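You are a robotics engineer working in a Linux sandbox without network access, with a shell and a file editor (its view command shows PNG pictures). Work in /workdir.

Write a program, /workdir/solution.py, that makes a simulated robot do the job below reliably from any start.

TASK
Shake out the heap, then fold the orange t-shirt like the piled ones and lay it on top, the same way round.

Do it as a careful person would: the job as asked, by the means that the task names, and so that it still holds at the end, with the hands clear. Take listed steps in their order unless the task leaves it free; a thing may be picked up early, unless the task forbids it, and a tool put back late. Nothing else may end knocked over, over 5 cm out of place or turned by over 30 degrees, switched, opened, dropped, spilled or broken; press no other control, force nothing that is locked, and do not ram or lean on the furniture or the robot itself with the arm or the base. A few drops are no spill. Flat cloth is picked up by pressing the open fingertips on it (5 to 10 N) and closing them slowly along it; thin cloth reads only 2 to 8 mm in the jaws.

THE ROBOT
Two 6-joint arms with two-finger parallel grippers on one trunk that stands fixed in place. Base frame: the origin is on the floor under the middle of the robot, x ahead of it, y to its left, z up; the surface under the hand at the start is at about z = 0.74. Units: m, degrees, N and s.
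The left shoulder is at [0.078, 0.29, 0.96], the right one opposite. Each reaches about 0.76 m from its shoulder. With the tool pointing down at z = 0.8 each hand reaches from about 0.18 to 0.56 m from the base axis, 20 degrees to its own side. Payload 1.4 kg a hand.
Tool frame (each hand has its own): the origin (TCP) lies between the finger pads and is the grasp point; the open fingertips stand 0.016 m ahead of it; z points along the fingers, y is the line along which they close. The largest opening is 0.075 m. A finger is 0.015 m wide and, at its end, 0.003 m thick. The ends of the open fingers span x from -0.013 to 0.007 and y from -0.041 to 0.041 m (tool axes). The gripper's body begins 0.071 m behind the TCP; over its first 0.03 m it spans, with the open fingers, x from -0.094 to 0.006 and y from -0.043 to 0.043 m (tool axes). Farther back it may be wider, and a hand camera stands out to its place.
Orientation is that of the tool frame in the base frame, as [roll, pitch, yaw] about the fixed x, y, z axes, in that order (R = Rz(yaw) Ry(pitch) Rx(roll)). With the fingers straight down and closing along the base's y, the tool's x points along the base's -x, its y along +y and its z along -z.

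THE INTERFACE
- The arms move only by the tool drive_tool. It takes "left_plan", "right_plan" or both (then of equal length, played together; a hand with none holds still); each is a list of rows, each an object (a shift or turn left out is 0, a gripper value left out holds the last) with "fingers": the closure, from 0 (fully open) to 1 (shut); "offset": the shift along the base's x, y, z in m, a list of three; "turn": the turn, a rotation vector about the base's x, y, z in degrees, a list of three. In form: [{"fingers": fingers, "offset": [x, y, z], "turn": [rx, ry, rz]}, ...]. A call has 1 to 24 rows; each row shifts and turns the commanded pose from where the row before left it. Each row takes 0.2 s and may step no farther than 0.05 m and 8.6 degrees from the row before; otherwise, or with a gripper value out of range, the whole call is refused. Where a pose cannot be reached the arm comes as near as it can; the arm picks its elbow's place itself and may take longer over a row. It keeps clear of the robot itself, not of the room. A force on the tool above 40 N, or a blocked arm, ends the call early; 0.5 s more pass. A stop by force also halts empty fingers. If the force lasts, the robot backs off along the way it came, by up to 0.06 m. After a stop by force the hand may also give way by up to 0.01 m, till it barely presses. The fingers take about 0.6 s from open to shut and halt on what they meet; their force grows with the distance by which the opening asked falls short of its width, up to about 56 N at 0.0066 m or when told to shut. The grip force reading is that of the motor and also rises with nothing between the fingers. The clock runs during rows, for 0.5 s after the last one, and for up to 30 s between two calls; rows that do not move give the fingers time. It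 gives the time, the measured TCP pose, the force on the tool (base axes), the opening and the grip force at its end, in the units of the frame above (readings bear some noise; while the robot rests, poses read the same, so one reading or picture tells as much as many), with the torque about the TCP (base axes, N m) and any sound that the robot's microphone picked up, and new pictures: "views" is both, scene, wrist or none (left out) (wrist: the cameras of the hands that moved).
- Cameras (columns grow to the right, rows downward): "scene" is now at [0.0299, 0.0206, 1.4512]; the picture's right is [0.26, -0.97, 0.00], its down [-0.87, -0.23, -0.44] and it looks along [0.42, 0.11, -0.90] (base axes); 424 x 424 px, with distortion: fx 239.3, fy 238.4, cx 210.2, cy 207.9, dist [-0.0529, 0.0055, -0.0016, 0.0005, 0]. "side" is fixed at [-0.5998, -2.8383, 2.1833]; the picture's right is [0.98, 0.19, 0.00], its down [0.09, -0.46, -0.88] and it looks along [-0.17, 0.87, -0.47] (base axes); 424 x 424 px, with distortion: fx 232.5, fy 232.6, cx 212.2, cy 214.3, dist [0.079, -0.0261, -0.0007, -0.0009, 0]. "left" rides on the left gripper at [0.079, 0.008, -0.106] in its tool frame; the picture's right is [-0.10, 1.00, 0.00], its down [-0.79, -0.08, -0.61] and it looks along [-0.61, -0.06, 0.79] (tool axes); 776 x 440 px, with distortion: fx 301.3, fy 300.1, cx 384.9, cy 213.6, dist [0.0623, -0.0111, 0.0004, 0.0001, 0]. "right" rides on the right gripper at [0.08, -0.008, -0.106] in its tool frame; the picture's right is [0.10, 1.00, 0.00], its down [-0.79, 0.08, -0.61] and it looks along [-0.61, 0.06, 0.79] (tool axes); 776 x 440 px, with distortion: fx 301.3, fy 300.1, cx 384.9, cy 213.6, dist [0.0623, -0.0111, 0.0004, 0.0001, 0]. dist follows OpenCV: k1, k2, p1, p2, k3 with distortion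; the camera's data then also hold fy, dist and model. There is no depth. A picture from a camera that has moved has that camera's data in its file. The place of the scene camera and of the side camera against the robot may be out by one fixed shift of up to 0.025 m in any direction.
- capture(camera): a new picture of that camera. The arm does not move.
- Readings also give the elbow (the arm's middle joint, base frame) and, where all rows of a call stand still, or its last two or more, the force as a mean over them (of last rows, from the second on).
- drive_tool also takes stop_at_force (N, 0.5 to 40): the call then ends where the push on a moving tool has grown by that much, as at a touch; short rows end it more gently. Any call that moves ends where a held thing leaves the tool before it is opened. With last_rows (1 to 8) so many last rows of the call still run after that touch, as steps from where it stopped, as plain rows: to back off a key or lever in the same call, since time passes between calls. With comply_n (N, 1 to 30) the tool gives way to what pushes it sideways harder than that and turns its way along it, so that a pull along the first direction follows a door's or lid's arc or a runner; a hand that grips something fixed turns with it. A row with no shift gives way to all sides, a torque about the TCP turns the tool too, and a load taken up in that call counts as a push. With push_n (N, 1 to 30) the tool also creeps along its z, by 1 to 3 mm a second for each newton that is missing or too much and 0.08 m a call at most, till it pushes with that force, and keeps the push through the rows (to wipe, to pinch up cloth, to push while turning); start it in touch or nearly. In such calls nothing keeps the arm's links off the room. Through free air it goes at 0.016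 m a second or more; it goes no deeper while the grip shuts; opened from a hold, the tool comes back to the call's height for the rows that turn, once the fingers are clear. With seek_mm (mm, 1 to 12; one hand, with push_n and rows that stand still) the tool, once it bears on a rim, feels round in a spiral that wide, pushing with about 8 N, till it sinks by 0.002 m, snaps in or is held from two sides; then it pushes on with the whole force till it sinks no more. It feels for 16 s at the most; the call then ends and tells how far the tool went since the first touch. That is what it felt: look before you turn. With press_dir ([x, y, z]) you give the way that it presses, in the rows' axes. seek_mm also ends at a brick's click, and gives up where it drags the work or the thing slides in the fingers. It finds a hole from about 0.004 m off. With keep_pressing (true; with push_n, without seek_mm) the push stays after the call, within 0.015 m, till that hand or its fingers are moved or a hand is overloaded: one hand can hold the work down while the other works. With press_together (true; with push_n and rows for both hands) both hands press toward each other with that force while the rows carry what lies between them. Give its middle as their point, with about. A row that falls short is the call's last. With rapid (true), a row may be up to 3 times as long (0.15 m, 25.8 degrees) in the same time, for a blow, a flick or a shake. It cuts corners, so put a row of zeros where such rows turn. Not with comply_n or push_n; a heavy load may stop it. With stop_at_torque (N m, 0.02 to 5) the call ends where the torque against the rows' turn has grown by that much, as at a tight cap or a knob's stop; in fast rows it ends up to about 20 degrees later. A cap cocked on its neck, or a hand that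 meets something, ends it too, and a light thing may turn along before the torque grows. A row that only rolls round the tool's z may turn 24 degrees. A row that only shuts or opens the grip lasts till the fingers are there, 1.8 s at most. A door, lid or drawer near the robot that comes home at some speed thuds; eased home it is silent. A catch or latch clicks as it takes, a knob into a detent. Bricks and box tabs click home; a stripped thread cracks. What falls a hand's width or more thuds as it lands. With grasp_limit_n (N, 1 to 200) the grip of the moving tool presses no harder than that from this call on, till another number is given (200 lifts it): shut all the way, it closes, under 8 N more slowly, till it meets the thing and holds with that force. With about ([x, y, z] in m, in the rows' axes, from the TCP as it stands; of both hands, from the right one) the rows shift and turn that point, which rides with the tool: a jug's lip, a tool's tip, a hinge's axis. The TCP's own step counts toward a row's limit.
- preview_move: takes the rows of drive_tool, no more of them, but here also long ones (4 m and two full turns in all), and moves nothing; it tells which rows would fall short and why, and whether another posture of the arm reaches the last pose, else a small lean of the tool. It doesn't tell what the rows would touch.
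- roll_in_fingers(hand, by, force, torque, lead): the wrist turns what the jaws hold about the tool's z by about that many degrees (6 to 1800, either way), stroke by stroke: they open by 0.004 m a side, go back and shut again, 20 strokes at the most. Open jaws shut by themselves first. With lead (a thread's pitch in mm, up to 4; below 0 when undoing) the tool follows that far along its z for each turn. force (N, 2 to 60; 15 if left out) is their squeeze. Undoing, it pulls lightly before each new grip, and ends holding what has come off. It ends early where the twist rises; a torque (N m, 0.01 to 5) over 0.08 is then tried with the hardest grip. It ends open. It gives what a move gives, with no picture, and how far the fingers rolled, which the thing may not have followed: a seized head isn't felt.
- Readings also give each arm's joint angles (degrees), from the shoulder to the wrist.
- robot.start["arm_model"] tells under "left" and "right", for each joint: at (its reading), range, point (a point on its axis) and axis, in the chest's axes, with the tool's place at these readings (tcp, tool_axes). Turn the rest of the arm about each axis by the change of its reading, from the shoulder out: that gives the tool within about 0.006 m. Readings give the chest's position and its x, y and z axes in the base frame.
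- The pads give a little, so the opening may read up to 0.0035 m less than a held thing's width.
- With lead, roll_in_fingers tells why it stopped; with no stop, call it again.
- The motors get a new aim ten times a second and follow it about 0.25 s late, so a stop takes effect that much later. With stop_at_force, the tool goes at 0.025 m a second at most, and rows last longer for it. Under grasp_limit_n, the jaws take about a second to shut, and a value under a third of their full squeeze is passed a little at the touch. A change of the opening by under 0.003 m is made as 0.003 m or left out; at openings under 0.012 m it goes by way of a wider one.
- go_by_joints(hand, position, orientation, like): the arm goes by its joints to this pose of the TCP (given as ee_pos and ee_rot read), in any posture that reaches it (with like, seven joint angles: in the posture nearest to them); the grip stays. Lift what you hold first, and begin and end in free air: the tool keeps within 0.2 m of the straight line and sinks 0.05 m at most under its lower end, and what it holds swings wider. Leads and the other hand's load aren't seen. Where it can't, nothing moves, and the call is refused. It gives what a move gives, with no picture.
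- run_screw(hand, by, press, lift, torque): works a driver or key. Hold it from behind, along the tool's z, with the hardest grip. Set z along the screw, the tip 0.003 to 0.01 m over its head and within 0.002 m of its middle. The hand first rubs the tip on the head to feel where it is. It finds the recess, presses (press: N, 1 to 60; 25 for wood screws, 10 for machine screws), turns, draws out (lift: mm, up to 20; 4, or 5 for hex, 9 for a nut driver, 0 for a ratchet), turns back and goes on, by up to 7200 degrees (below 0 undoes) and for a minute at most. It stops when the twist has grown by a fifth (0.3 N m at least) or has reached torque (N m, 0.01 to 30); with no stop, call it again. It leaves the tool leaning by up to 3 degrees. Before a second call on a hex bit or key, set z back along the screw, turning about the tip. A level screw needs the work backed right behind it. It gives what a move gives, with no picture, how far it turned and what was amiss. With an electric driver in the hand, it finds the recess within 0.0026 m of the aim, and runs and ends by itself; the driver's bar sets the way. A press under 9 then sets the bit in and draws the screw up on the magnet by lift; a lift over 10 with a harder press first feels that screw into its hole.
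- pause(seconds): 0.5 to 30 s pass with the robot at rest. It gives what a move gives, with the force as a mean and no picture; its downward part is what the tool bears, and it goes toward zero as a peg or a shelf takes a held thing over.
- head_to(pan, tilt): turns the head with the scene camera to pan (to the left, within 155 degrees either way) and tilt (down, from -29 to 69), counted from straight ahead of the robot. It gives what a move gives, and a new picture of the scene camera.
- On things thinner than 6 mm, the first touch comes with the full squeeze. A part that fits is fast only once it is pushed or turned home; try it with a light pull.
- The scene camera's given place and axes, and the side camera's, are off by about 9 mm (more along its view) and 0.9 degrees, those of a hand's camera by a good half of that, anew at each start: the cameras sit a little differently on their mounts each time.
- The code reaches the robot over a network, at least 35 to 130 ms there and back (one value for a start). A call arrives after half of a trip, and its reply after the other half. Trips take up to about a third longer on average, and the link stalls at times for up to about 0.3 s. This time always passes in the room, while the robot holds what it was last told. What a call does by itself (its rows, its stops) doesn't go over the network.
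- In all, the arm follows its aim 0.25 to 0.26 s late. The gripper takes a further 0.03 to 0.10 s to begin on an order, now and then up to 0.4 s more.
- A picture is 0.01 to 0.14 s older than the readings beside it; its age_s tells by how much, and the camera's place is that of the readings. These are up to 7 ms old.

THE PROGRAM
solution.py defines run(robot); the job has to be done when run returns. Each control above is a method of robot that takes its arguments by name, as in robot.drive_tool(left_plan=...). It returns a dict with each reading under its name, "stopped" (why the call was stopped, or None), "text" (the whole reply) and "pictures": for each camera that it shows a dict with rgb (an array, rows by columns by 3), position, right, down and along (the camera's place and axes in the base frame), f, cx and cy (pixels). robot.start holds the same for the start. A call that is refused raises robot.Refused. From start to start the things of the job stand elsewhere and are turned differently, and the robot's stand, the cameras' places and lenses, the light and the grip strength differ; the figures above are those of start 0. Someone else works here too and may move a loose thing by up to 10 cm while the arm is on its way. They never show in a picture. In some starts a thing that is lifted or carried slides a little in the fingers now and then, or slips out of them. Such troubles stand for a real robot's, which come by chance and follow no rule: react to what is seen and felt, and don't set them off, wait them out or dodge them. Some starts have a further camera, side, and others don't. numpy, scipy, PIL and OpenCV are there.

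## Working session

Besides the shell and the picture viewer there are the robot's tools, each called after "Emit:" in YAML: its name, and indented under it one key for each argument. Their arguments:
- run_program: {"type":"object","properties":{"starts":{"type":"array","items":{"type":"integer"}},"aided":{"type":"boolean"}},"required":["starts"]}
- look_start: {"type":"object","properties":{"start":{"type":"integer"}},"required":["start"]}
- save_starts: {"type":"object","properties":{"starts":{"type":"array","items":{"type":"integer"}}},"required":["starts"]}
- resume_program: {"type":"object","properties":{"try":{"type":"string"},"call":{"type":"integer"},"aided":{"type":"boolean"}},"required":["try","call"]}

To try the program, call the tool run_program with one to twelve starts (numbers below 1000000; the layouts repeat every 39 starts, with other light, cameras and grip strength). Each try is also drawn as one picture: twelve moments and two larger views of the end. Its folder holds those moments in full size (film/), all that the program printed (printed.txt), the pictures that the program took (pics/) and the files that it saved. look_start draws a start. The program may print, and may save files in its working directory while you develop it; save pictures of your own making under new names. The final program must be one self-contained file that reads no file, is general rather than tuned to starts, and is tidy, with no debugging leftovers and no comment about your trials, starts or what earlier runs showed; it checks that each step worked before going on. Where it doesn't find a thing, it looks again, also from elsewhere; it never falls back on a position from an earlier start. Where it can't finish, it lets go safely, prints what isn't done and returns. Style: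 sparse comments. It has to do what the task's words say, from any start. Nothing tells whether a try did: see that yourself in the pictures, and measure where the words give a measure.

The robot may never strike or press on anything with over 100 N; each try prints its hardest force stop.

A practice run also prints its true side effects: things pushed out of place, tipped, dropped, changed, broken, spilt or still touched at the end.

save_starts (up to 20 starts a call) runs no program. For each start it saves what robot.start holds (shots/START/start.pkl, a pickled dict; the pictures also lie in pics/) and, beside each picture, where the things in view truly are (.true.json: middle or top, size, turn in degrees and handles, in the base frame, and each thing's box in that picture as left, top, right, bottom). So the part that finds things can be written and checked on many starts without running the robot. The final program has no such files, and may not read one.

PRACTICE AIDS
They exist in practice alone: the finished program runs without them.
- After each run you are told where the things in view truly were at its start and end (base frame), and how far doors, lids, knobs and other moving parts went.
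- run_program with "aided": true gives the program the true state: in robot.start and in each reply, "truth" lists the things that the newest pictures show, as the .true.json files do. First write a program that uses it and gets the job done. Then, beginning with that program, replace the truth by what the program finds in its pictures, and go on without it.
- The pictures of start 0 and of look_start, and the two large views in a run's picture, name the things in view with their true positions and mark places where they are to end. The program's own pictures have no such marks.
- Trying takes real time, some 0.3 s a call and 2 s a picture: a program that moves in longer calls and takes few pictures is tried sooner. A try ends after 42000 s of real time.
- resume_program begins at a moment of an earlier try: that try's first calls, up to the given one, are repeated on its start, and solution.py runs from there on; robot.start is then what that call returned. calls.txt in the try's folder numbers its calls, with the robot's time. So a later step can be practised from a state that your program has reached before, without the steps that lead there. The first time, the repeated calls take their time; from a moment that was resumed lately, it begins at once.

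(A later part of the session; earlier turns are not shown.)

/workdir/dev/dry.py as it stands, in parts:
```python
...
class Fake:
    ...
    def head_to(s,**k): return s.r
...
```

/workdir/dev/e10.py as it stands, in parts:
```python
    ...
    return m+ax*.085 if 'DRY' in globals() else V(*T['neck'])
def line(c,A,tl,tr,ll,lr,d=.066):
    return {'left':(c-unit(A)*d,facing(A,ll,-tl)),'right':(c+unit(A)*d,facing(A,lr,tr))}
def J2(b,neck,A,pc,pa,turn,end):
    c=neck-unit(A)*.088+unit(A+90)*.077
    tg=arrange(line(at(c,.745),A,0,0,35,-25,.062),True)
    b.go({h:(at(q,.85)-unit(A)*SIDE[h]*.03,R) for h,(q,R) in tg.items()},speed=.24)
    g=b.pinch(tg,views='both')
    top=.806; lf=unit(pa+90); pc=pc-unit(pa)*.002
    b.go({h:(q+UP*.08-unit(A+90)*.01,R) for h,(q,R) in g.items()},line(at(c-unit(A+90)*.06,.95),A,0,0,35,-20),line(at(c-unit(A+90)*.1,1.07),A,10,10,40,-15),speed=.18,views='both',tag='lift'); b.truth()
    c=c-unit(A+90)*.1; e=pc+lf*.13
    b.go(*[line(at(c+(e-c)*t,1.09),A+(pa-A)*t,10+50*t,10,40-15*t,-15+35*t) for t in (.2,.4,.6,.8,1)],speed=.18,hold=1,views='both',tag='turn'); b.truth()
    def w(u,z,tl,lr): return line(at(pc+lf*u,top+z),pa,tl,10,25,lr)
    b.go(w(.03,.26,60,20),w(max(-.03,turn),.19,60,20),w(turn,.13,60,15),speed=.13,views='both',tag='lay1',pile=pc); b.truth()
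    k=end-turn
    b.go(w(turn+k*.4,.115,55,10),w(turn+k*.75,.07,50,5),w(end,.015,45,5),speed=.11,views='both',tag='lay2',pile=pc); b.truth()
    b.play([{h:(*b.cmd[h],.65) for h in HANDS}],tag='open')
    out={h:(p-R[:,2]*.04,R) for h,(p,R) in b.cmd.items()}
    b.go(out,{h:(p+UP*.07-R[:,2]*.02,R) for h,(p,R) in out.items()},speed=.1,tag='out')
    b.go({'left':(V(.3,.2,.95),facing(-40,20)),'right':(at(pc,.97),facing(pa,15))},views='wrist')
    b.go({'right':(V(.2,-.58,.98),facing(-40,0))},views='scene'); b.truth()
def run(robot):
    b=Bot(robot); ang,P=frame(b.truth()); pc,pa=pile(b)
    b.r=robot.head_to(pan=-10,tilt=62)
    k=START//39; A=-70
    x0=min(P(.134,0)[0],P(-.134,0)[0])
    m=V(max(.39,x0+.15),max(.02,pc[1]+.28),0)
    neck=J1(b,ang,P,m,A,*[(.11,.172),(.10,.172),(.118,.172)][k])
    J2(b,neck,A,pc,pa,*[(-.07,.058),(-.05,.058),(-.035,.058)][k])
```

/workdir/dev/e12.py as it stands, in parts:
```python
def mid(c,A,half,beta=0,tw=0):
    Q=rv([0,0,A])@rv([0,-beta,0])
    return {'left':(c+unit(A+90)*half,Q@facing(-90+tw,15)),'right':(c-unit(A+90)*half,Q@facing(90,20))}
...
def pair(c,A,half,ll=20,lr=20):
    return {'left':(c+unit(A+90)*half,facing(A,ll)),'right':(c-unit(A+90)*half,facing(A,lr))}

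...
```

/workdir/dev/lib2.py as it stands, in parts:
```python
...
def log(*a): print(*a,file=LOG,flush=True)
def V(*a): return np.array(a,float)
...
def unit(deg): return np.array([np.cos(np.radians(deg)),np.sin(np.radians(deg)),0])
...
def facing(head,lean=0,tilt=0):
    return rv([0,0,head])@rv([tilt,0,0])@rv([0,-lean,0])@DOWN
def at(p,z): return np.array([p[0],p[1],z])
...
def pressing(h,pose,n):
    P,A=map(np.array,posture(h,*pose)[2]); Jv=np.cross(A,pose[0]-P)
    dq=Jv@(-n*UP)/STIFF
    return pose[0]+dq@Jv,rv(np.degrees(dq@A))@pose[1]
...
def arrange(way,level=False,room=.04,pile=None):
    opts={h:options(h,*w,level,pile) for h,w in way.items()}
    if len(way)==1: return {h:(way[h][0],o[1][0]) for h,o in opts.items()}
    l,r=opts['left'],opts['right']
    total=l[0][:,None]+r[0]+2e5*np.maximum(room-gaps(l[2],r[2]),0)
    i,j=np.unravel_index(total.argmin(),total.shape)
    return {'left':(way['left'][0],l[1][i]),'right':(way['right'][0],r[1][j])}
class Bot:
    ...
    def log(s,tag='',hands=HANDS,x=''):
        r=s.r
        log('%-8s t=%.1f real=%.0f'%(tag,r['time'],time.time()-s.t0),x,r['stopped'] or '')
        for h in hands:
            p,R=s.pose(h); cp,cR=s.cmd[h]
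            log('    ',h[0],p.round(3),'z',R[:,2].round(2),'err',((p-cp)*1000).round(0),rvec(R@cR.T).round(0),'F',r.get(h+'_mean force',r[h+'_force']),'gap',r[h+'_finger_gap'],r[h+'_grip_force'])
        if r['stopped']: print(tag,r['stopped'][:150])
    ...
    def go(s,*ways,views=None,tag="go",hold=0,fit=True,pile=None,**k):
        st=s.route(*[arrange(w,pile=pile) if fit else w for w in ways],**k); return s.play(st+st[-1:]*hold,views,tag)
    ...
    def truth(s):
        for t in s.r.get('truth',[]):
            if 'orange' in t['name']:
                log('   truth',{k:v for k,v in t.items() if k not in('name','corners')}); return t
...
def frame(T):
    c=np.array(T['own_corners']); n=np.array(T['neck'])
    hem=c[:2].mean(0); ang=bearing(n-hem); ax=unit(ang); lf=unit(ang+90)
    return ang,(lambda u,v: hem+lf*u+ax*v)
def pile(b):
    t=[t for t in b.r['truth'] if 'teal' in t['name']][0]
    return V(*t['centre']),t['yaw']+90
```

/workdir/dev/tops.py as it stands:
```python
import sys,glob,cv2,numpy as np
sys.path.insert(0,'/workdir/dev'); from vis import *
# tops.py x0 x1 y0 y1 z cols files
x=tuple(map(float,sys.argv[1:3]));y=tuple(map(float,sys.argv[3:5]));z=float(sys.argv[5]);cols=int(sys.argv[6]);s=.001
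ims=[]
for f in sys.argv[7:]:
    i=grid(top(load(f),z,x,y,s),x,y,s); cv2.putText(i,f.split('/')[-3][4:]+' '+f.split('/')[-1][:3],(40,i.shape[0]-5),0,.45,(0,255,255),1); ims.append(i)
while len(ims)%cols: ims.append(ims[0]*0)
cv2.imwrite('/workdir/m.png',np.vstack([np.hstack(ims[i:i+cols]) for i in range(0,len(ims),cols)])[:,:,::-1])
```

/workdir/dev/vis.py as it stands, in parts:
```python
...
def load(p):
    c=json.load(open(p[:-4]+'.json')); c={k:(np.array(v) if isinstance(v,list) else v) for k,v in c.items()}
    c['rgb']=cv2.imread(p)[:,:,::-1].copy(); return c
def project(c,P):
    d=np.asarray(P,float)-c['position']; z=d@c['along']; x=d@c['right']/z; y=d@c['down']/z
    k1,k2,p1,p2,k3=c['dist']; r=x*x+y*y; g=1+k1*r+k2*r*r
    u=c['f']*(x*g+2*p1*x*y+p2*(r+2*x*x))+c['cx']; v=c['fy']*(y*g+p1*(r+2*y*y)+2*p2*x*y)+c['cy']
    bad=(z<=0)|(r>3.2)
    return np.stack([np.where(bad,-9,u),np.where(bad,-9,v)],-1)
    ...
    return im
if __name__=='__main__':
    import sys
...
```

```bash
cd /workdir; for s in 19 58 97 5 44 83; do grep -A3 '^park' runs/016_start$s/log.txt | grep truth | head -1; done; python3 dev/tops.py .17 .64 -.2 .36 .745 3 $(for s in 19 58 97; do ls runs/016_start$s/pics/*scene.png | sed -n 5p; done)  $(for s in 19 58 97; do ls runs/016_start$s/pics/*scene.png | tail -1; done) && echo ok
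```

```text
   truth {'centre': [0.393, 0.125, 0.746], 'top_z': 0.773, 'own_corners': [[0.226, 0.204, 0.742], [0.263, -0.016, 0.742], [0.472, 0.005, 0.741], [0.43, 0.252, 0.741]], 'lies_open': 0.86, 'neck': [0.544, 0.152, 0.742]}
   truth {'centre': [0.397, 0.131, 0.746], 'top_z': 0.77, 'own_corners': [[0.219, 0.222, 0.746], [0.254, -0.023, 0.746], [0.486, -0.002, 0.741], [0.424, 0.264, 0.741]], 'lies_open': 0.9, 'neck': [0.55, 0.168, 0.742]}
   truth {'centre': [0.402, 0.12, 0.745], 'top_z': 0.768, 'own_corners': [[0.218, 0.197, 0.742], [0.263, 0.001, 0.742], [0.488, 0.004, 0.741], [0.438, 0.252, 0.741]], 'lies_open': 0.89, 'neck': [0.556, 0.153, 0.742]}
   truth {'centre': [0.384, 0.042, 0.748], 'top_z': 0.777, 'own_corners': [[0.24, 0.137, 0.742], [0.253, -0.086, 0.742], [0.443, -0.09, 0.741], [0.425, 0.161, 0.741]], 'lies_open': 0.76, 'neck': [0.524, 0.048, 0.742]}
   truth {'centre': [0.39, 0.043, 0.746], 'top_z': 0.772, 'own_corners': [[0.234, 0.151, 0.742], [0.24, -0.082, 0.742], [0.455, -0.088, 0.741], [0.437, 0.166, 0.741]], 'lies_open': 0.84, 'neck': [0.539, 0.054, 0.742]}
   truth {'centre': [0.385, 0.042, 0.747], 'top_z': 0.779, 'own_corners': [[0.239, 0.13, 0.742], [0.246, -0.06, 0.742], [0.46, -0.091, 0.741], [0.43, 0.155, 0.741]], 'lies_open': 0.8, 'neck': [0.533, 0.063, 0.742]}
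ok
```

View /workdir/m.png

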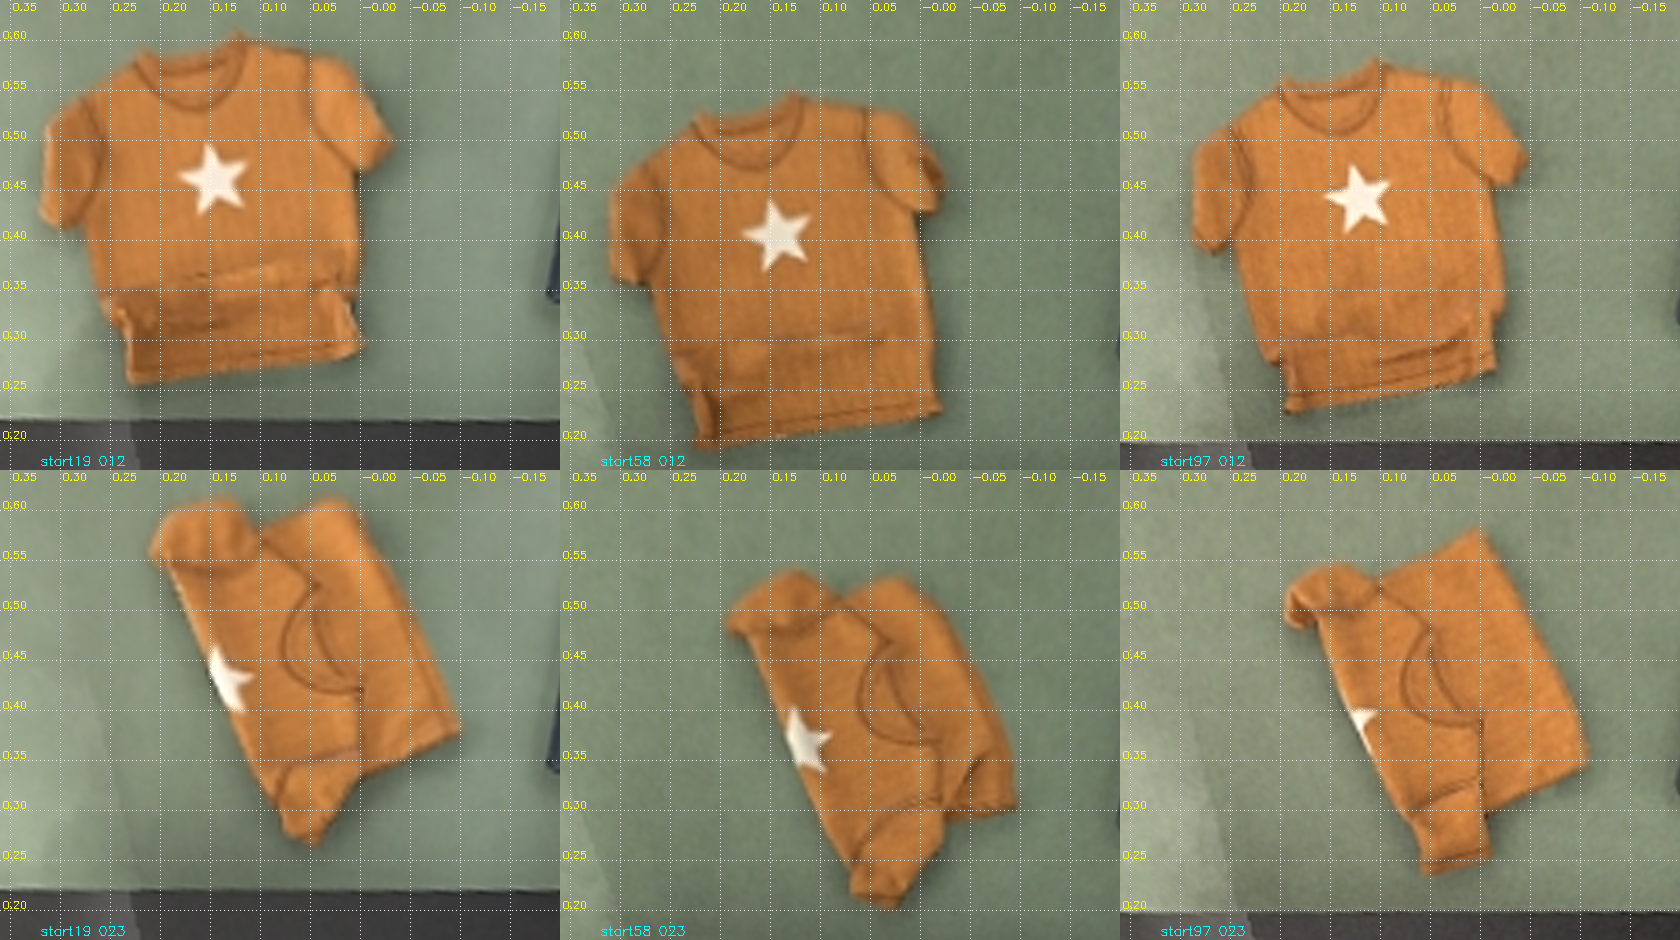

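```bash
cd /workdir; python3 - <<'E'
s=open('dev/e12.py').read()
s=s[:s.index('def Hem')]+'''
def line(c,A,tl,tr,ll,lr,d=.066):
    return {'left':(c-unit(A)*d,facing(A,ll,-tl)),'right':(c+unit(A)*d,facing(A,lr,tr))}
DATA=[]
def keep(b,tag):
    DATA.append((tag,{k:v for k,v in b.r.items()}))
def visit(b,tag,way,press=False,level=True,pc=None):
    tg=arrange(way,level,pile=pc)
    b.go({h:(p+UP*.08,R) for h,(p,R) in tg.items()},speed=.24,fit=True)
    b.go({h:(p+UP*.035,R) for h,(p,R) in tg.items()},fingers=.4,fit=False,hold=1,views='wrist'); keep(b,tag)
    if press:
        b.go({h:pressing(h,(at(p,.742),R),6) for h,(p,R) in tg.items()},speed=.07,hold=2,fit=False,views='wrist'); keep(b,tag+'p')
    b.go({h:(p+UP*.08,R) for h,(p,R) in tg.items()},speed=.2,fit=False)
def run(robot):
    b=Bot(robot); ang,P=frame(b.truth()); pc,pa=pile(b); keep(b,'start')
    b.r=robot.head_to(pan=-8,tilt=62)
    b.go({'left':(V(.25,.5,.95),facing(0,10)),'right':(V(.2,-.58,.98),facing(-40,0))},speed=.24,views='scene'); keep(b,'scene')
    b.go({'left':(at(P(0,.19),.96),facing(ang,-25)),'right':(at(pc,.93),facing(pa,-20))},speed=.24,views='wrist',hold=1); keep(b,'high')
    b.go({'left':(at(P(0,.20),.79),facing(ang,-10)),'right':(at(pc,.83),facing(pa,-10))},speed=.24,views='wrist',hold=1); keep(b,'low')
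    b.go({'left':(at(P(0.1,.1),.88),facing(ang,0)),'right':(at(pc,.92),facing(pa,0))},speed=.24)
    visit(b,'hem',pair(at(P(0,.03),.745),ang,.11,10,10))
    visit(b,'mid',mid(at(P(0,.175),.745),ang,.11),True)
    visit(b,'line',line(at(P(-.03,.23),.745),-65,0,0,35,-25,.062),True)
    c=at(P(-.03,.23),.95); e=at(pc+unit(pa+90)*.06,.95)
    b.go(*[line(c+(e-c)*t,-65+(pa+65)*t,10+40*t,10,40-15*t,-15+25*t) for t in (.25,.5,.75,1)],speed=.2)
    visit(b,'lay',line(at(e,.805),pa,45,10,25,5),level=False,pc=pc)
    pickle.dump(DATA,open('data.pkl','wb'))
'''
open('dev/e13.py','w').write(s)
E
cat dev/lib2.py dev/e13.py > solution.py; python3 dev/dry.py 3 4 5 7 9 10 15 19
```

```text
-- 3
   min clear (0.042, 'go') t t=33.9
-- 4
go unreachable right -4.424
go unreachable right -22.423
go unreachable right -64.632
go unreachable right -3.771
go unreachable right -3.969
go unreachable right -3.883
   min clear (0.042, 'go') t t=34.7
-- 5
   min clear (0.042, 'go') t t=33.5
-- 7
go unreachable right -65.095
   min clear (0.044, 'go') t t=34.9
-- 9
go unreachable right -63.896
   min clear (0.042, 'go') t t=34.1
-- 10
go unreachable right -65.15
go unreachable right -4.683
   min clear (0.042, 'go') t t=34.7
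-- 15
   min clear (0.036, 'go') t t=33.7
-- 19
go unreachable right -29.362
   min clear (0.042, 'go') t t=34.3
```

Emit:
run_program:
  starts: [3,4,5,7,9,10,15,19]
  aided: true

```text
start 3: the program ran to its end; ended at 40 s after 20 calls; force stops 0; side effects: none; picture: runs/017_start3/film.png
truly, at the start (base frame, m): orange baby t-shirt middle [0.411, 0.136, 0.742], its own corners (two of the hem, then the upper outer ends) [[0.251, 0.295, 0.742], [0.212, 0.029, 0.744], [0.468, -0.084, 0.743], [0.528, 0.33, 0.743]], the middle of its top edge [0.571, 0.112, 0.742], 100% lying open; folded teal t-shirt middle [0.327, -0.293, 0.794], turned -93.0 degrees; folded blue t-shirt middle [0.33, -0.294, 0.774], turned -92.0 degrees; folded cream t-shirt middle [0.327, -0.298, 0.754], turned -93.0 degrees; clothes tray middle [0.328, -0.293, 0.746], turned -93.0 degrees
truly, at the end (base frame, m): orange baby t-shirt middle [0.412, 0.135, 0.742], its own corners (two of the hem, then the upper outer ends) [[0.253, 0.294, 0.742], [0.214, 0.029, 0.744], [0.468, -0.083, 0.742], [0.529, 0.328, 0.743]], the middle of its top edge [0.569, 0.111, 0.742], 100% lying open; folded teal t-shirt middle [0.327, -0.293, 0.794], turned -93.0 degrees; folded blue t-shirt middle [0.33, -0.294, 0.774], turned -92.0 degrees; folded cream t-shirt middle [0.327, -0.298, 0.754], turned -93.0 degrees; clothes tray middle [0.328, -0.293, 0.746], turned -93.0 degrees

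start 4: the program ran to its end; ended at 36 s after 20 calls; force stops 0; side effects: none; picture: runs/017_start4/film.png
truly, at the start (base frame, m): orange baby t-shirt middle [0.443, 0.145, 0.742], its own corners (two of the hem, then the upper outer ends) [[0.223, 0.199, 0.742], [0.327, -0.049, 0.744], [0.604, -0.015, 0.743], [0.444, 0.371, 0.743]], the middle of its top edge [0.592, 0.206, 0.742], 100% lying open; folded teal t-shirt middle [0.42, -0.256, 0.794], turned -77.0 degrees; folded blue t-shirt middle [0.424, -0.249, 0.774], turned -77.0 degrees; folded cream t-shirt middle [0.422, -0.252, 0.754], turned -78.0 degrees; clothes tray middle [0.421, -0.255, 0.746], turned -77.0 degrees
truly, at the end (base frame, m): orange baby t-shirt middle [0.443, 0.144, 0.742], its own corners (two of the hem, then the upper outer ends) [[0.223, 0.199, 0.742], [0.327, -0.049, 0.744], [0.604, -0.015, 0.743], [0.444, 0.371, 0.743]], the middle of its top edge [0.592, 0.206, 0.742], 100% lying open; folded teal t-shirt middle [0.42, -0.256, 0.794], turned -77.0 degrees; folded blue t-shirt middle [0.424, -0.249, 0.774], turned -77.0 degrees; folded cream t-shirt middle [0.422, -0.252, 0.754], turned -78.0 degrees; clothes tray middle [0.421, -0.255, 0.746], turned -77.0 degrees
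go unreachable right -4.424
go ["right hand out of reach, approached as far as the arm can: row 3 (row 3: the arm can't take that pose from this posture; short by 0.035 m and 1.0 degrees)"]
go unreachable right -22.423
go ['right hand out of reach, approached as far as the arm can: row 7 (row 7: joint 6 at its end (1 is at the shoulder); short by 0.003 m and 8.0 degrees)']
go unreachable right -64.701
go ['right hand out of reach, approached as far as the arm can: row 1 (row 1: joint 6 at its end (1 is at the shoulder); short by 0.003 m and 8.0 degrees)']
go unreachable right -64.635
go ['right hand out of reach, approached as far as the arm can: row 1 (row 1: joint 6 at its end (1 is at the shoulder); short by 0.006 m and 8.0 degrees)']
go unreachable right -64.15
go ['right hand out of reach, approached as far as the arm can: row 1 (row 1: joint 6 at its end (1 is at the shoulder); short by 0.004 m and 8.0 degrees)']
go unreachable right -64.621
go ['right hand out of reach, approached as far as the arm can: row 1 (row 1: joint 6 at its end (1 is at the shoulder); short by 0.008 m and 8.0 degrees)']
go unreachable right -66.272

start 5: the program ran to its end; ended at 39 s after 20 calls; force stops 0; side effects: none; picture: runs/017_start5/film.png
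truly, at the start (base frame, m): orange baby t-shirt middle [0.421, 0.04, 0.742], its own corners (two of the hem, then the upper outer ends) [[0.236, 0.171, 0.742], [0.241, -0.098, 0.744], [0.512, -0.167, 0.743], [0.504, 0.251, 0.743]], the middle of its top edge [0.581, 0.043, 0.742], 100% lying open; folded teal t-shirt middle [0.394, -0.364, 0.794], turned -112.0 degrees; folded blue t-shirt middle [0.396, -0.371, 0.774], turned -112.0 degrees; folded cream t-shirt middle [0.392, -0.372, 0.754], turned -113.0 degrees; clothes tray middle [0.395, -0.363, 0.746], turned -112.0 degrees
truly, at the end (base frame, m): orange baby t-shirt middle [0.421, 0.039, 0.742], its own corners (two of the hem, then the upper outer ends) [[0.241, 0.171, 0.742], [0.242, -0.096, 0.744], [0.51, -0.167, 0.742], [0.503, 0.247, 0.743]], the middle of its top edge [0.581, 0.04, 0.742], 100% lying open; folded teal t-shirt middle [0.394, -0.364, 0.794], turned -112.0 degrees; folded blue t-shirt middle [0.396, -0.371, 0.774], turned -112.0 degrees; folded cream t-shirt middle [0.392, -0.372, 0.754], turned -113.0 degrees; clothes tray middle [0.395, -0.363, 0.746], turned -112.0 degrees

start 7: the program ran to its end; ended at 36 s after 20 calls; force stops 0; side effects: none; picture: runs/017_start7/film.png
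truly, at the start (base frame, m): orange baby t-shirt middle [0.445, 0.087, 0.742], its own corners (two of the hem, then the upper outer ends) [[0.227, 0.146, 0.742], [0.325, -0.104, 0.744], [0.603, -0.075, 0.743], [0.45, 0.314, 0.743]], the middle of its top edge [0.595, 0.147, 0.742], 100% lying open; folded teal t-shirt middle [0.385, -0.342, 0.794], turned -74.0 degrees; folded blue t-shirt middle [0.389, -0.335, 0.774], turned -74.0 degrees; folded cream t-shirt middle [0.387, -0.338, 0.754], turned -75.0 degrees; clothes tray middle [0.386, -0.341, 0.746], turned -74.0 degrees
truly, at the end (base frame, m): orange baby t-shirt middle [0.445, 0.088, 0.742], its own corners (two of the hem, then the upper outer ends) [[0.227, 0.146, 0.742], [0.327, -0.105, 0.744], [0.603, -0.075, 0.743], [0.449, 0.314, 0.742]], the middle of its top edge [0.595, 0.147, 0.742], 100% lying open; folded teal t-shirt middle [0.385, -0.342, 0.794], turned -74.0 degrees; folded blue t-shirt middle [0.389, -0.335, 0.774], turned -74.0 degrees; folded cream t-shirt middle [0.387, -0.338, 0.754], turned -75.0 degrees; clothes tray middle [0.386, -0.341, 0.746], turned -74.0 degrees
go ['right hand out of reach, approached as far as the arm can: row 6 (row 6: joint 6 at its end (1 is at the shoulder); short by 0.003 m and 7.0 degrees)']
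go unreachable right -65.095
go ['right hand out of reach, approached as far as the arm can: row 1 (row 1: joint 6 at its end (1 is at the shoulder); short by 0.003 m and 8.0 degrees)']
go unreachable right -65.081
go ['right hand out of reach, approached as far as the arm can: row 1 (row 1: joint 6 at its end (1 is at the shoulder); short by 0.007 m and 8.0 degrees)']
go unreachable right -64.479
go ['right hand out of reach, approached as far as the arm can: row 1 (row 1: joint 6 at its end (1 is at the shoulder); short by 0.003 m and 8.0 degrees)']
go unreachable right -65.08
go ['right hand out of reach, approached as far as the arm can: row 1 (row 1: joint 6 at its end (1 is at the shoulder); short by 0.007 m and 8.0 degrees)']
go unreachable right -64.745

start 9: the program ran to its end; ended at 36 s after 20 calls; force stops 0; side effects: none; picture: runs/017_start9/film.png
truly, at the start (base frame, m): orange baby t-shirt middle [0.414, 0.087, 0.742], its own corners (two of the hem, then the upper outer ends) [[0.194, 0.138, 0.742], [0.301, -0.109, 0.744], [0.578, -0.07, 0.743], [0.412, 0.313, 0.743]], the middle of its top edge [0.562, 0.151, 0.742], 100% lying open; folded teal t-shirt middle [0.389, -0.307, 0.794], turned -104.0 degrees; folded blue t-shirt middle [0.391, -0.315, 0.774], turned -103.0 degrees; folded cream t-shirt middle [0.388, -0.317, 0.754], turned -105.0 degrees; clothes tray middle [0.39, -0.306, 0.746], turned -104.0 degrees
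truly, at the end (base frame, m): orange baby t-shirt middle [0.414, 0.087, 0.742], its own corners (two of the hem, then the upper outer ends) [[0.194, 0.138, 0.742], [0.301, -0.109, 0.744], [0.578, -0.071, 0.743], [0.411, 0.313, 0.743]], the middle of its top edge [0.561, 0.15, 0.742], 100% lying open; folded teal t-shirt middle [0.389, -0.307, 0.794], turned -104.0 degrees; folded blue t-shirt middle [0.391, -0.315, 0.774], turned -103.0 degrees; folded cream t-shirt middle [0.388, -0.317, 0.754], turned -105.0 degrees; clothes tray middle [0.39, -0.306, 0.746], turned -104.0 degrees; cake tray middle [0.495, -0.325, 0.576], turned -90.0 degrees
go ['right hand out of reach, approached as far as the arm can: row 6 (row 6: joint 6 at its end (1 is at the shoulder); short by 0.003 m and 8.0 degrees)']
go unreachable right -63.896
go ['right hand out of reach, approached as far as the arm can: row 1 (row 1: joint 6 at its end (1 is at the shoulder); short by 0.003 m and 8.0 degrees)']
go unreachable right -63.911
go ['right hand out of reach, approached as far as the arm can: row 1 (row 1: joint 6 at its end (1 is at the shoulder); short by 0.006 m and 8.0 degrees)']
go unreachable right -64.442
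go ['right hand out of reach, approached as far as the arm can: row 1 (row 1: joint 6 at its end (1 is at the shoulder); short by 0.002 m and 8.0 degrees)']
go unreachable right -63.799
go ['right hand out of reach, approached as far as the arm can: row 1 (row 1: joint 6 at its end (1 is at the shoulder); short by 0.007 m and 8.0 degrees)']
go unreachable right -64.672

start 10: the program ran to its end; ended at 39 s after 21 calls; force stops 0; side effects: none; picture: runs/017_start10/film.png
truly, at the start (base frame, m): orange baby t-shirt middle [0.402, 0.195, 0.742], its own corners (two of the hem, then the upper outer ends) [[0.199, 0.295, 0.742], [0.248, 0.03, 0.744], [0.526, 0.005, 0.743], [0.451, 0.416, 0.743]], the middle of its top edge [0.561, 0.224, 0.742], 100% lying open; folded teal t-shirt middle [0.368, -0.249, 0.794], turned -89.0 degrees; folded blue t-shirt middle [0.373, -0.247, 0.774], turned -89.0 degrees; folded cream t-shirt middle [0.369, -0.251, 0.754], turned -90.0 degrees; clothes tray middle [0.369, -0.248, 0.746], turned -89.0 degrees
truly, at the end (base frame, m): orange baby t-shirt middle [0.401, 0.193, 0.742], its own corners (two of the hem, then the upper outer ends) [[0.2, 0.295, 0.742], [0.247, 0.03, 0.744], [0.523, 0.002, 0.743], [0.452, 0.414, 0.743]], the middle of its top edge [0.559, 0.22, 0.742], 100% lying open; folded teal t-shirt middle [0.368, -0.249, 0.794], turned -89.0 degrees; folded blue t-shirt middle [0.373, -0.247, 0.774], turned -89.0 degrees; folded cream t-shirt middle [0.369, -0.251, 0.754], turned -90.0 degrees; clothes tray middle [0.369, -0.248, 0.746], turned -89.0 degrees
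go ["right hand out of reach, approached as far as the arm can: row 3 (row 3: the arm can't take that pose from this posture; short by 0.004 m and 8.0 degrees)"]
go unreachable right -65.15
go ["right hand out of reach, approached as far as the arm can: row 1 (row 1: the arm can't take that pose from this posture; short by 0.004 m and 7.0 degrees)"]
go unreachable right -56.524
go ["right hand out of reach, approached as far as the arm can: row 1 (row 1: the arm can't take that pose from this posture; short by 0.005 m and 6.0 degrees)"]
go unreachable right -45.587
go ["right hand out of reach, approached as far as the arm can: row 1 (row 1: the arm can't take that pose from this posture; short by 0.004 m and 7.0 degrees)"]
go unreachable right -57.933
go unreachable right -17.281

start 15: the program ran to its end; ended at 40 s after 20 calls; force stops 0; side effects: none; picture: runs/017_start15/film.png
truly, at the start (base frame, m): orange baby t-shirt middle [0.39, 0.091, 0.742], its own corners (two of the hem, then the upper outer ends) [[0.213, 0.232, 0.742], [0.203, -0.037, 0.744], [0.47, -0.121, 0.743], [0.485, 0.297, 0.743]], the middle of its top edge [0.55, 0.085, 0.742], 100% lying open; folded teal t-shirt middle [0.382, -0.28, 0.794], turned -111.0 degrees; folded blue t-shirt middle [0.384, -0.287, 0.774], turned -111.0 degrees; folded cream t-shirt middle [0.38, -0.288, 0.754], turned -112.0 degrees; clothes tray middle [0.383, -0.279, 0.746], turned -111.0 degrees
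truly, at the end (base frame, m): orange baby t-shirt middle [0.393, 0.091, 0.742], its own corners (two of the hem, then the upper outer ends) [[0.225, 0.236, 0.742], [0.206, -0.031, 0.744], [0.47, -0.12, 0.742], [0.485, 0.293, 0.741]], the middle of its top edge [0.551, 0.082, 0.742], 100% lying open; folded teal t-shirt middle [0.382, -0.28, 0.794], turned -111.0 degrees; folded blue t-shirt middle [0.384, -0.287, 0.774], turned -111.0 degrees; folded cream t-shirt middle [0.38, -0.288, 0.754], turned -112.0 degrees; clothes tray middle [0.383, -0.279, 0.746], turned -111.0 degrees

start 19: the program ran to its end; ended at 38 s after 20 calls; force stops 0; side effects: none; picture: runs/017_start19/film.png
truly, at the start (base frame, m): orange baby t-shirt middle [0.42, 0.123, 0.742], its own corners (two of the hem, then the upper outer ends) [[0.221, 0.229, 0.742], [0.26, -0.037, 0.744], [0.538, -0.071, 0.743], [0.477, 0.342, 0.743]], the middle of its top edge [0.58, 0.146, 0.742], 100% lying open; folded teal t-shirt middle [0.409, -0.33, 0.794], turned -102.0 degrees; folded blue t-shirt middle [0.412, -0.337, 0.774], turned -101.0 degrees; folded cream t-shirt middle [0.409, -0.34, 0.754], turned -102.0 degrees; clothes tray middle [0.41, -0.329, 0.746], turned -102.0 degrees
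truly, at the end (base frame, m): orange baby t-shirt middle [0.433, 0.118, 0.743], its own corners (two of the hem, then the upper outer ends) [[0.246, 0.23, 0.742], [0.277, -0.037, 0.742], [0.523, -0.07, 0.741], [0.482, 0.326, 0.741]], the middle of its top edge [0.593, 0.136, 0.742], 100% lying open; folded teal t-shirt middle [0.409, -0.33, 0.794], turned -102.0 degrees; folded blue t-shirt middle [0.412, -0.337, 0.774], turned -101.0 degrees; folded cream t-shirt middle [0.409, -0.34, 0.754], turned -102.0 degrees; clothes tray middle [0.41, -0.329, 0.746], turned -102.0 degrees
go ["right hand out of reach, approached as far as the arm can: row 9 (row 9: the arm can't take that pose from this posture; short by 0.006 m and 8.0 degrees)"]
go unreachable right -29.362
go ["right hand out of reach, approached as far as the arm can: row 1 (row 1: the arm can't take that pose from this posture; short by 0.004 m and 4.0 degrees)"]
go unreachable right -24.966
go unreachable right -17.695
```

```bash
cd /workdir; cat > /tmp/a.py <<'E'
import pickle,numpy as np,cv2
D=pickle.load(open('runs/017_start5/data.pkl','rb'))
print([t for t,_ in D]); r=dict(D)['high']; print(r['pictures']['left'].keys(), {k:v for k,v in r['pictures']['left'].items() if k!='rgb'})
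ims=[]
for t in ('high','low','hem','midp','line','lay'):
    r=dict(D)[t]; ims.append(np.hstack([r['pictures'][h]['rgb'] for h in('left','right')]))
m=np.vstack([np.hstack(ims[i:i+2]) for i in (0,2,4)])
cv2.imwrite('m.png',cv2.resize(m,None,fx=.6,fy=.6,interpolation=cv2.INTER_AREA)[:,:,::-1])
E
python3 /tmp/a.py
```

```text
['start', 'scene', 'high', 'low', 'hem', 'mid', 'midp', 'line', 'linep', 'lay']
dict_keys(['position', 'right', 'down', 'along', 'f', 'cx', 'cy', 'fy', 'dist', 'model', 'age_s', 'rgb']) {'position': array([0.3505, 0.0723, 1.0834]), 'right': array([-0.1054,  0.9449, -0.3102]), 'down': array([0.7958, 0.2671, 0.5433]), 'along': array([ 0.5962, -0.1896, -0.7802]), 'f': 301.3, 'cx': 384.9, 'cy': 213.6, 'fy': 300.1, 'dist': array([ 0.0623, -0.0111,  0.0004,  0.0001,  0.    ]), 'model': 'radial', 'age_s': 0.034}
```

View /workdir/m.png

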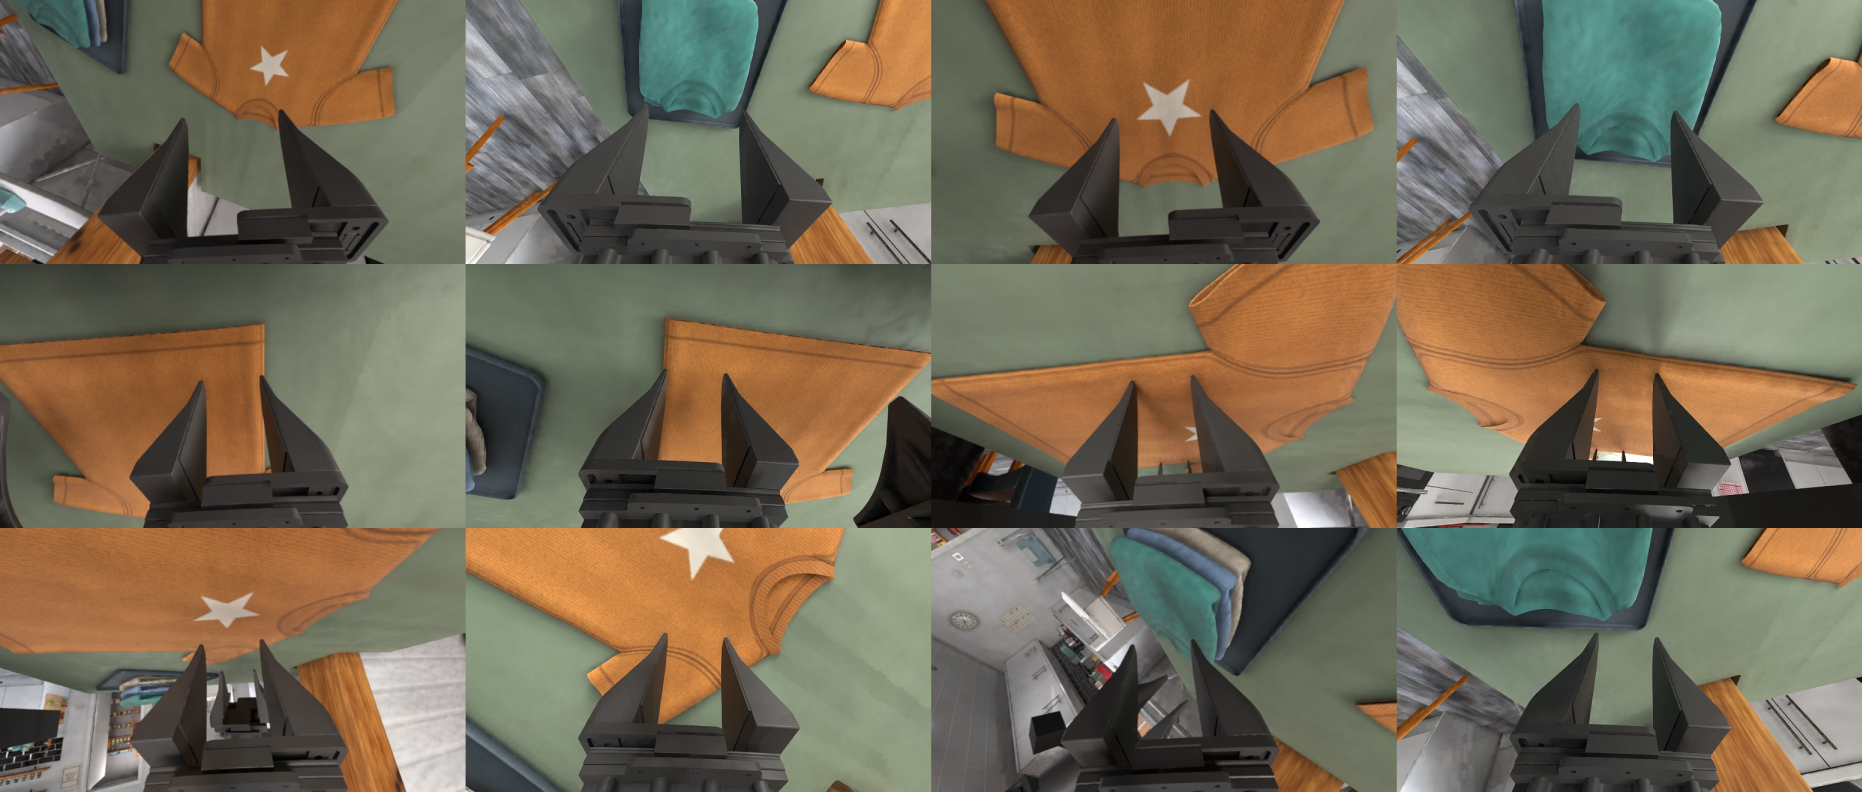

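```bash
cd /workdir; cat > dev/tpl.py <<'E'
import pickle,numpy as np,cv2,sys,glob
sys.path.insert(0,'/workdir/dev'); from vis import project
from scipy.optimize import least_squares
from scipy.ndimage import map_coordinates
def rv(v): return cv2.Rodrigues(np.radians(np.asarray(v,float)))[0]
def moved(c,x,pivot=None):
    R=rv(x[3:]); pivot=c['position'] if pivot is None else pivot
    return dict(c,position=pivot+R@(c['position']-pivot)+x[:3],**{k:R@c[k] for k in('right','down','along')})
def frame(T):
    c=np.array(T['own_corners']); n=np.array(T['neck']); hem=c[:2].mean(0); ax=n-hem; ax[2]=0; ax/=np.linalg.norm(ax); lf=np.cross([0,0,1],ax)
    return hem,ax,lf
def warm(rgb):
    f=rgb.astype(np.float32)+4; return np.log(f[...,0]/f[...,1])
half=[(0,0),(.1345,0),(.134,.20),(.172,.19),(.209,.27),(.115,.325),(.08,.34),(.05,.355),(0,.343)]
if __name__=='__main__':
  acc=[]
  for f in sorted(glob.glob('runs/017*/data.pkl')):
    D=dict(pickle.load(open(f,'rb'))); T=[t for t in D['start']['truth'] if 'orange' in t['name']][0]; hem,ax,lf=frame(T)
    c=D['scene']['pictures']['scene']
    print([(round((np.array(p)-hem)@lf,4),round((np.array(p)-hem)@ax,4)) for p in T['own_corners']+[T['neck'],T['centre']]])
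    U,Vv=np.meshgrid(np.arange(.28,-.28,-.001),np.arange(.42,-.07,-.001))
    P=hem+U[...,None]*lf+Vv[...,None]*ax; P[...,2]=.745
    M=np.zeros(U.shape,np.uint8); poly=np.array(half+[(-u,v) for u,v in half[-2:0:-1]]); cv2.fillPoly(M,[np.round(np.c_[(.28-poly[:,0])*1e3,(.42-poly[:,1])*1e3]).astype(np.int32)],1)
    W=np.clip((warm(c['rgb'])+.05)/.4,0,1); W=cv2.morphologyEx(W,cv2.MORPH_CLOSE,np.ones((1,1)))
    x=np.zeros(6)
    for sg in (8,3,1):
        Wb=cv2.GaussianBlur(W,(0,0),sg); Mb=cv2.GaussianBlur(M.astype(np.float32),(0,0),sg*3)
        sel=np.zeros_like(M,bool); sel[::4,::4]=1; sel&=(Mb>.03)&(Mb<.97)
        def res(x): uv=project(moved(c,x),P[sel]); return np.r_[map_coordinates(Wb,uv.T[::-1],order=1)-Mb[sel],x[3:]*.5]
        x=least_squares(res,x,x_scale=[.01]*3+[1]*3,diff_step=None).x
    print(f,x.round(3))
    uv=project(moved(c,x),P).astype(np.float32); acc.append(cv2.remap(c['rgb'],uv[...,0],uv[...,1],cv2.INTER_CUBIC).astype(float))
  im=cv2.resize(np.mean(acc,0).astype(np.uint8),None,fx=2.5,fy=2.5,interpolation=cv2.INTER_CUBIC)
  np.save('/tmp/mean.npy',np.mean(acc,0))
  for u in np.arange(-.26,.27,.02): k=int((.28-u)*2500); im[::5,k]=255; cv2.putText(im,'%.2f'%u,(k+1,12),0,.35,(255,255,0))
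  for v in np.arange(-.04,.41,.02): k=int((.42-v)*2500); im[k,::5]=255; cv2.putText(im,'%.2f'%v,(1,k-1),0,.35,(255,255,0))
  cv2.imwrite('m.png',im[:,:,::-1])
E
python3 dev/tpl.py && echo ok
```

```text
[(np.float64(0.1347), np.float64(-0.0003)), (np.float64(-0.1347), np.float64(0.0003)), (np.float64(-0.2092), np.float64(0.2694)), (np.float64(0.2086), np.float64(0.2693)), (np.float64(-0.0), np.float64(0.3431)), (np.float64(-0.0), np.float64(0.1814))]
runs/017_start10/data.pkl [-0.021 -0.005  0.026  0.005 -0.026  0.059]
[(np.float64(0.1346), np.float64(0.0001)), (np.float64(-0.1346), np.float64(-0.0001)), (np.float64(-0.2088), np.float64(0.2698)), (np.float64(0.2095), np.float64(0.2695)), (np.float64(-0.0), np.float64(0.3422)), (np.float64(0.0002), np.float64(0.1821))]
runs/017_start15/data.pkl [ 0.013  0.009  0.006  0.037  0.014 -0.483]
[(np.float64(0.1344), np.float64(0.0001)), (np.float64(-0.1344), np.float64(-0.0001)), (np.float64(-0.2086), np.float64(0.27)), (np.float64(0.2089), np.float64(0.2698)), (np.float64(0.0), np.float64(0.3432)), (np.float64(0.0006), np.float64(0.1815))]
runs/017_start19/data.pkl [-0.021 -0.009 -0.023 -0.05   0.083 -0.029]
[(np.float64(0.1344), np.float64(-0.0001)), (np.float64(-0.1344), np.float64(0.0001)), (np.float64(-0.2089), np.float64(0.2698)), (np.float64(0.2094), np.float64(0.2689)), (np.float64(0.0), np.float64(0.3432)), (np.float64(0.0004), np.float64(0.1814))]
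runs/017_start3/data.pkl [ 0.01   0.015  0.002  0.021 -0.023 -0.004]
[(np.float64(0.1345), np.float64(-0.0007)), (np.float64(-0.1345), np.float64(0.0007)), (np.float64(-0.2088), np.float64(0.2697)), (np.float64(0.209), np.float64(0.2692)), (np.float64(0.0), np.float64(0.343)), (np.float64(0.0005), np.float64(0.182))]
runs/017_start4/data.pkl [-0.013  0.005  0.     0.005  0.008 -0.002]
[(np.float64(0.1345), np.float64(0.0001)), (np.float64(-0.1345), np.float64(-0.0001)), (np.float64(-0.2087), np.float64(0.2696)), (np.float64(0.2094), np.float64(0.2695)), (np.float64(-0.0), np.float64(0.3426)), (np.float64(0.0), np.float64(0.1825))]
runs/017_start5/data.pkl [ 0.009 -0.01  -0.007 -0.008  0.003 -0.001]
[(np.float64(0.1343), np.float64(0.0003)), (np.float64(-0.1343), np.float64(-0.0003)), (np.float64(-0.2094), np.float64(0.2689)), (np.float64(0.2086), np.float64(0.2695)), (np.float64(-0.0), np.float64(0.343)), (np.float64(-0.0007), np.float64(0.1814))]
runs/017_start7/data.pkl [-0.015 -0.005  0.022  0.001 -0.045  0.037]
[(np.float64(0.1346), np.float64(0.0001)), (np.float64(-0.1346), np.float64(-0.0001)), (np.float64(-0.2091), np.float64(0.2695)), (np.float64(0.2083), np.float64(0.2697)), (np.float64(0.0), np.float64(0.3428)), (np.float64(0.0002), np.float64(0.1816))]
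runs/017_start9/data.pkl [ 0.004  0.03   0.011  0.05  -0.078  0.154]
ok
```

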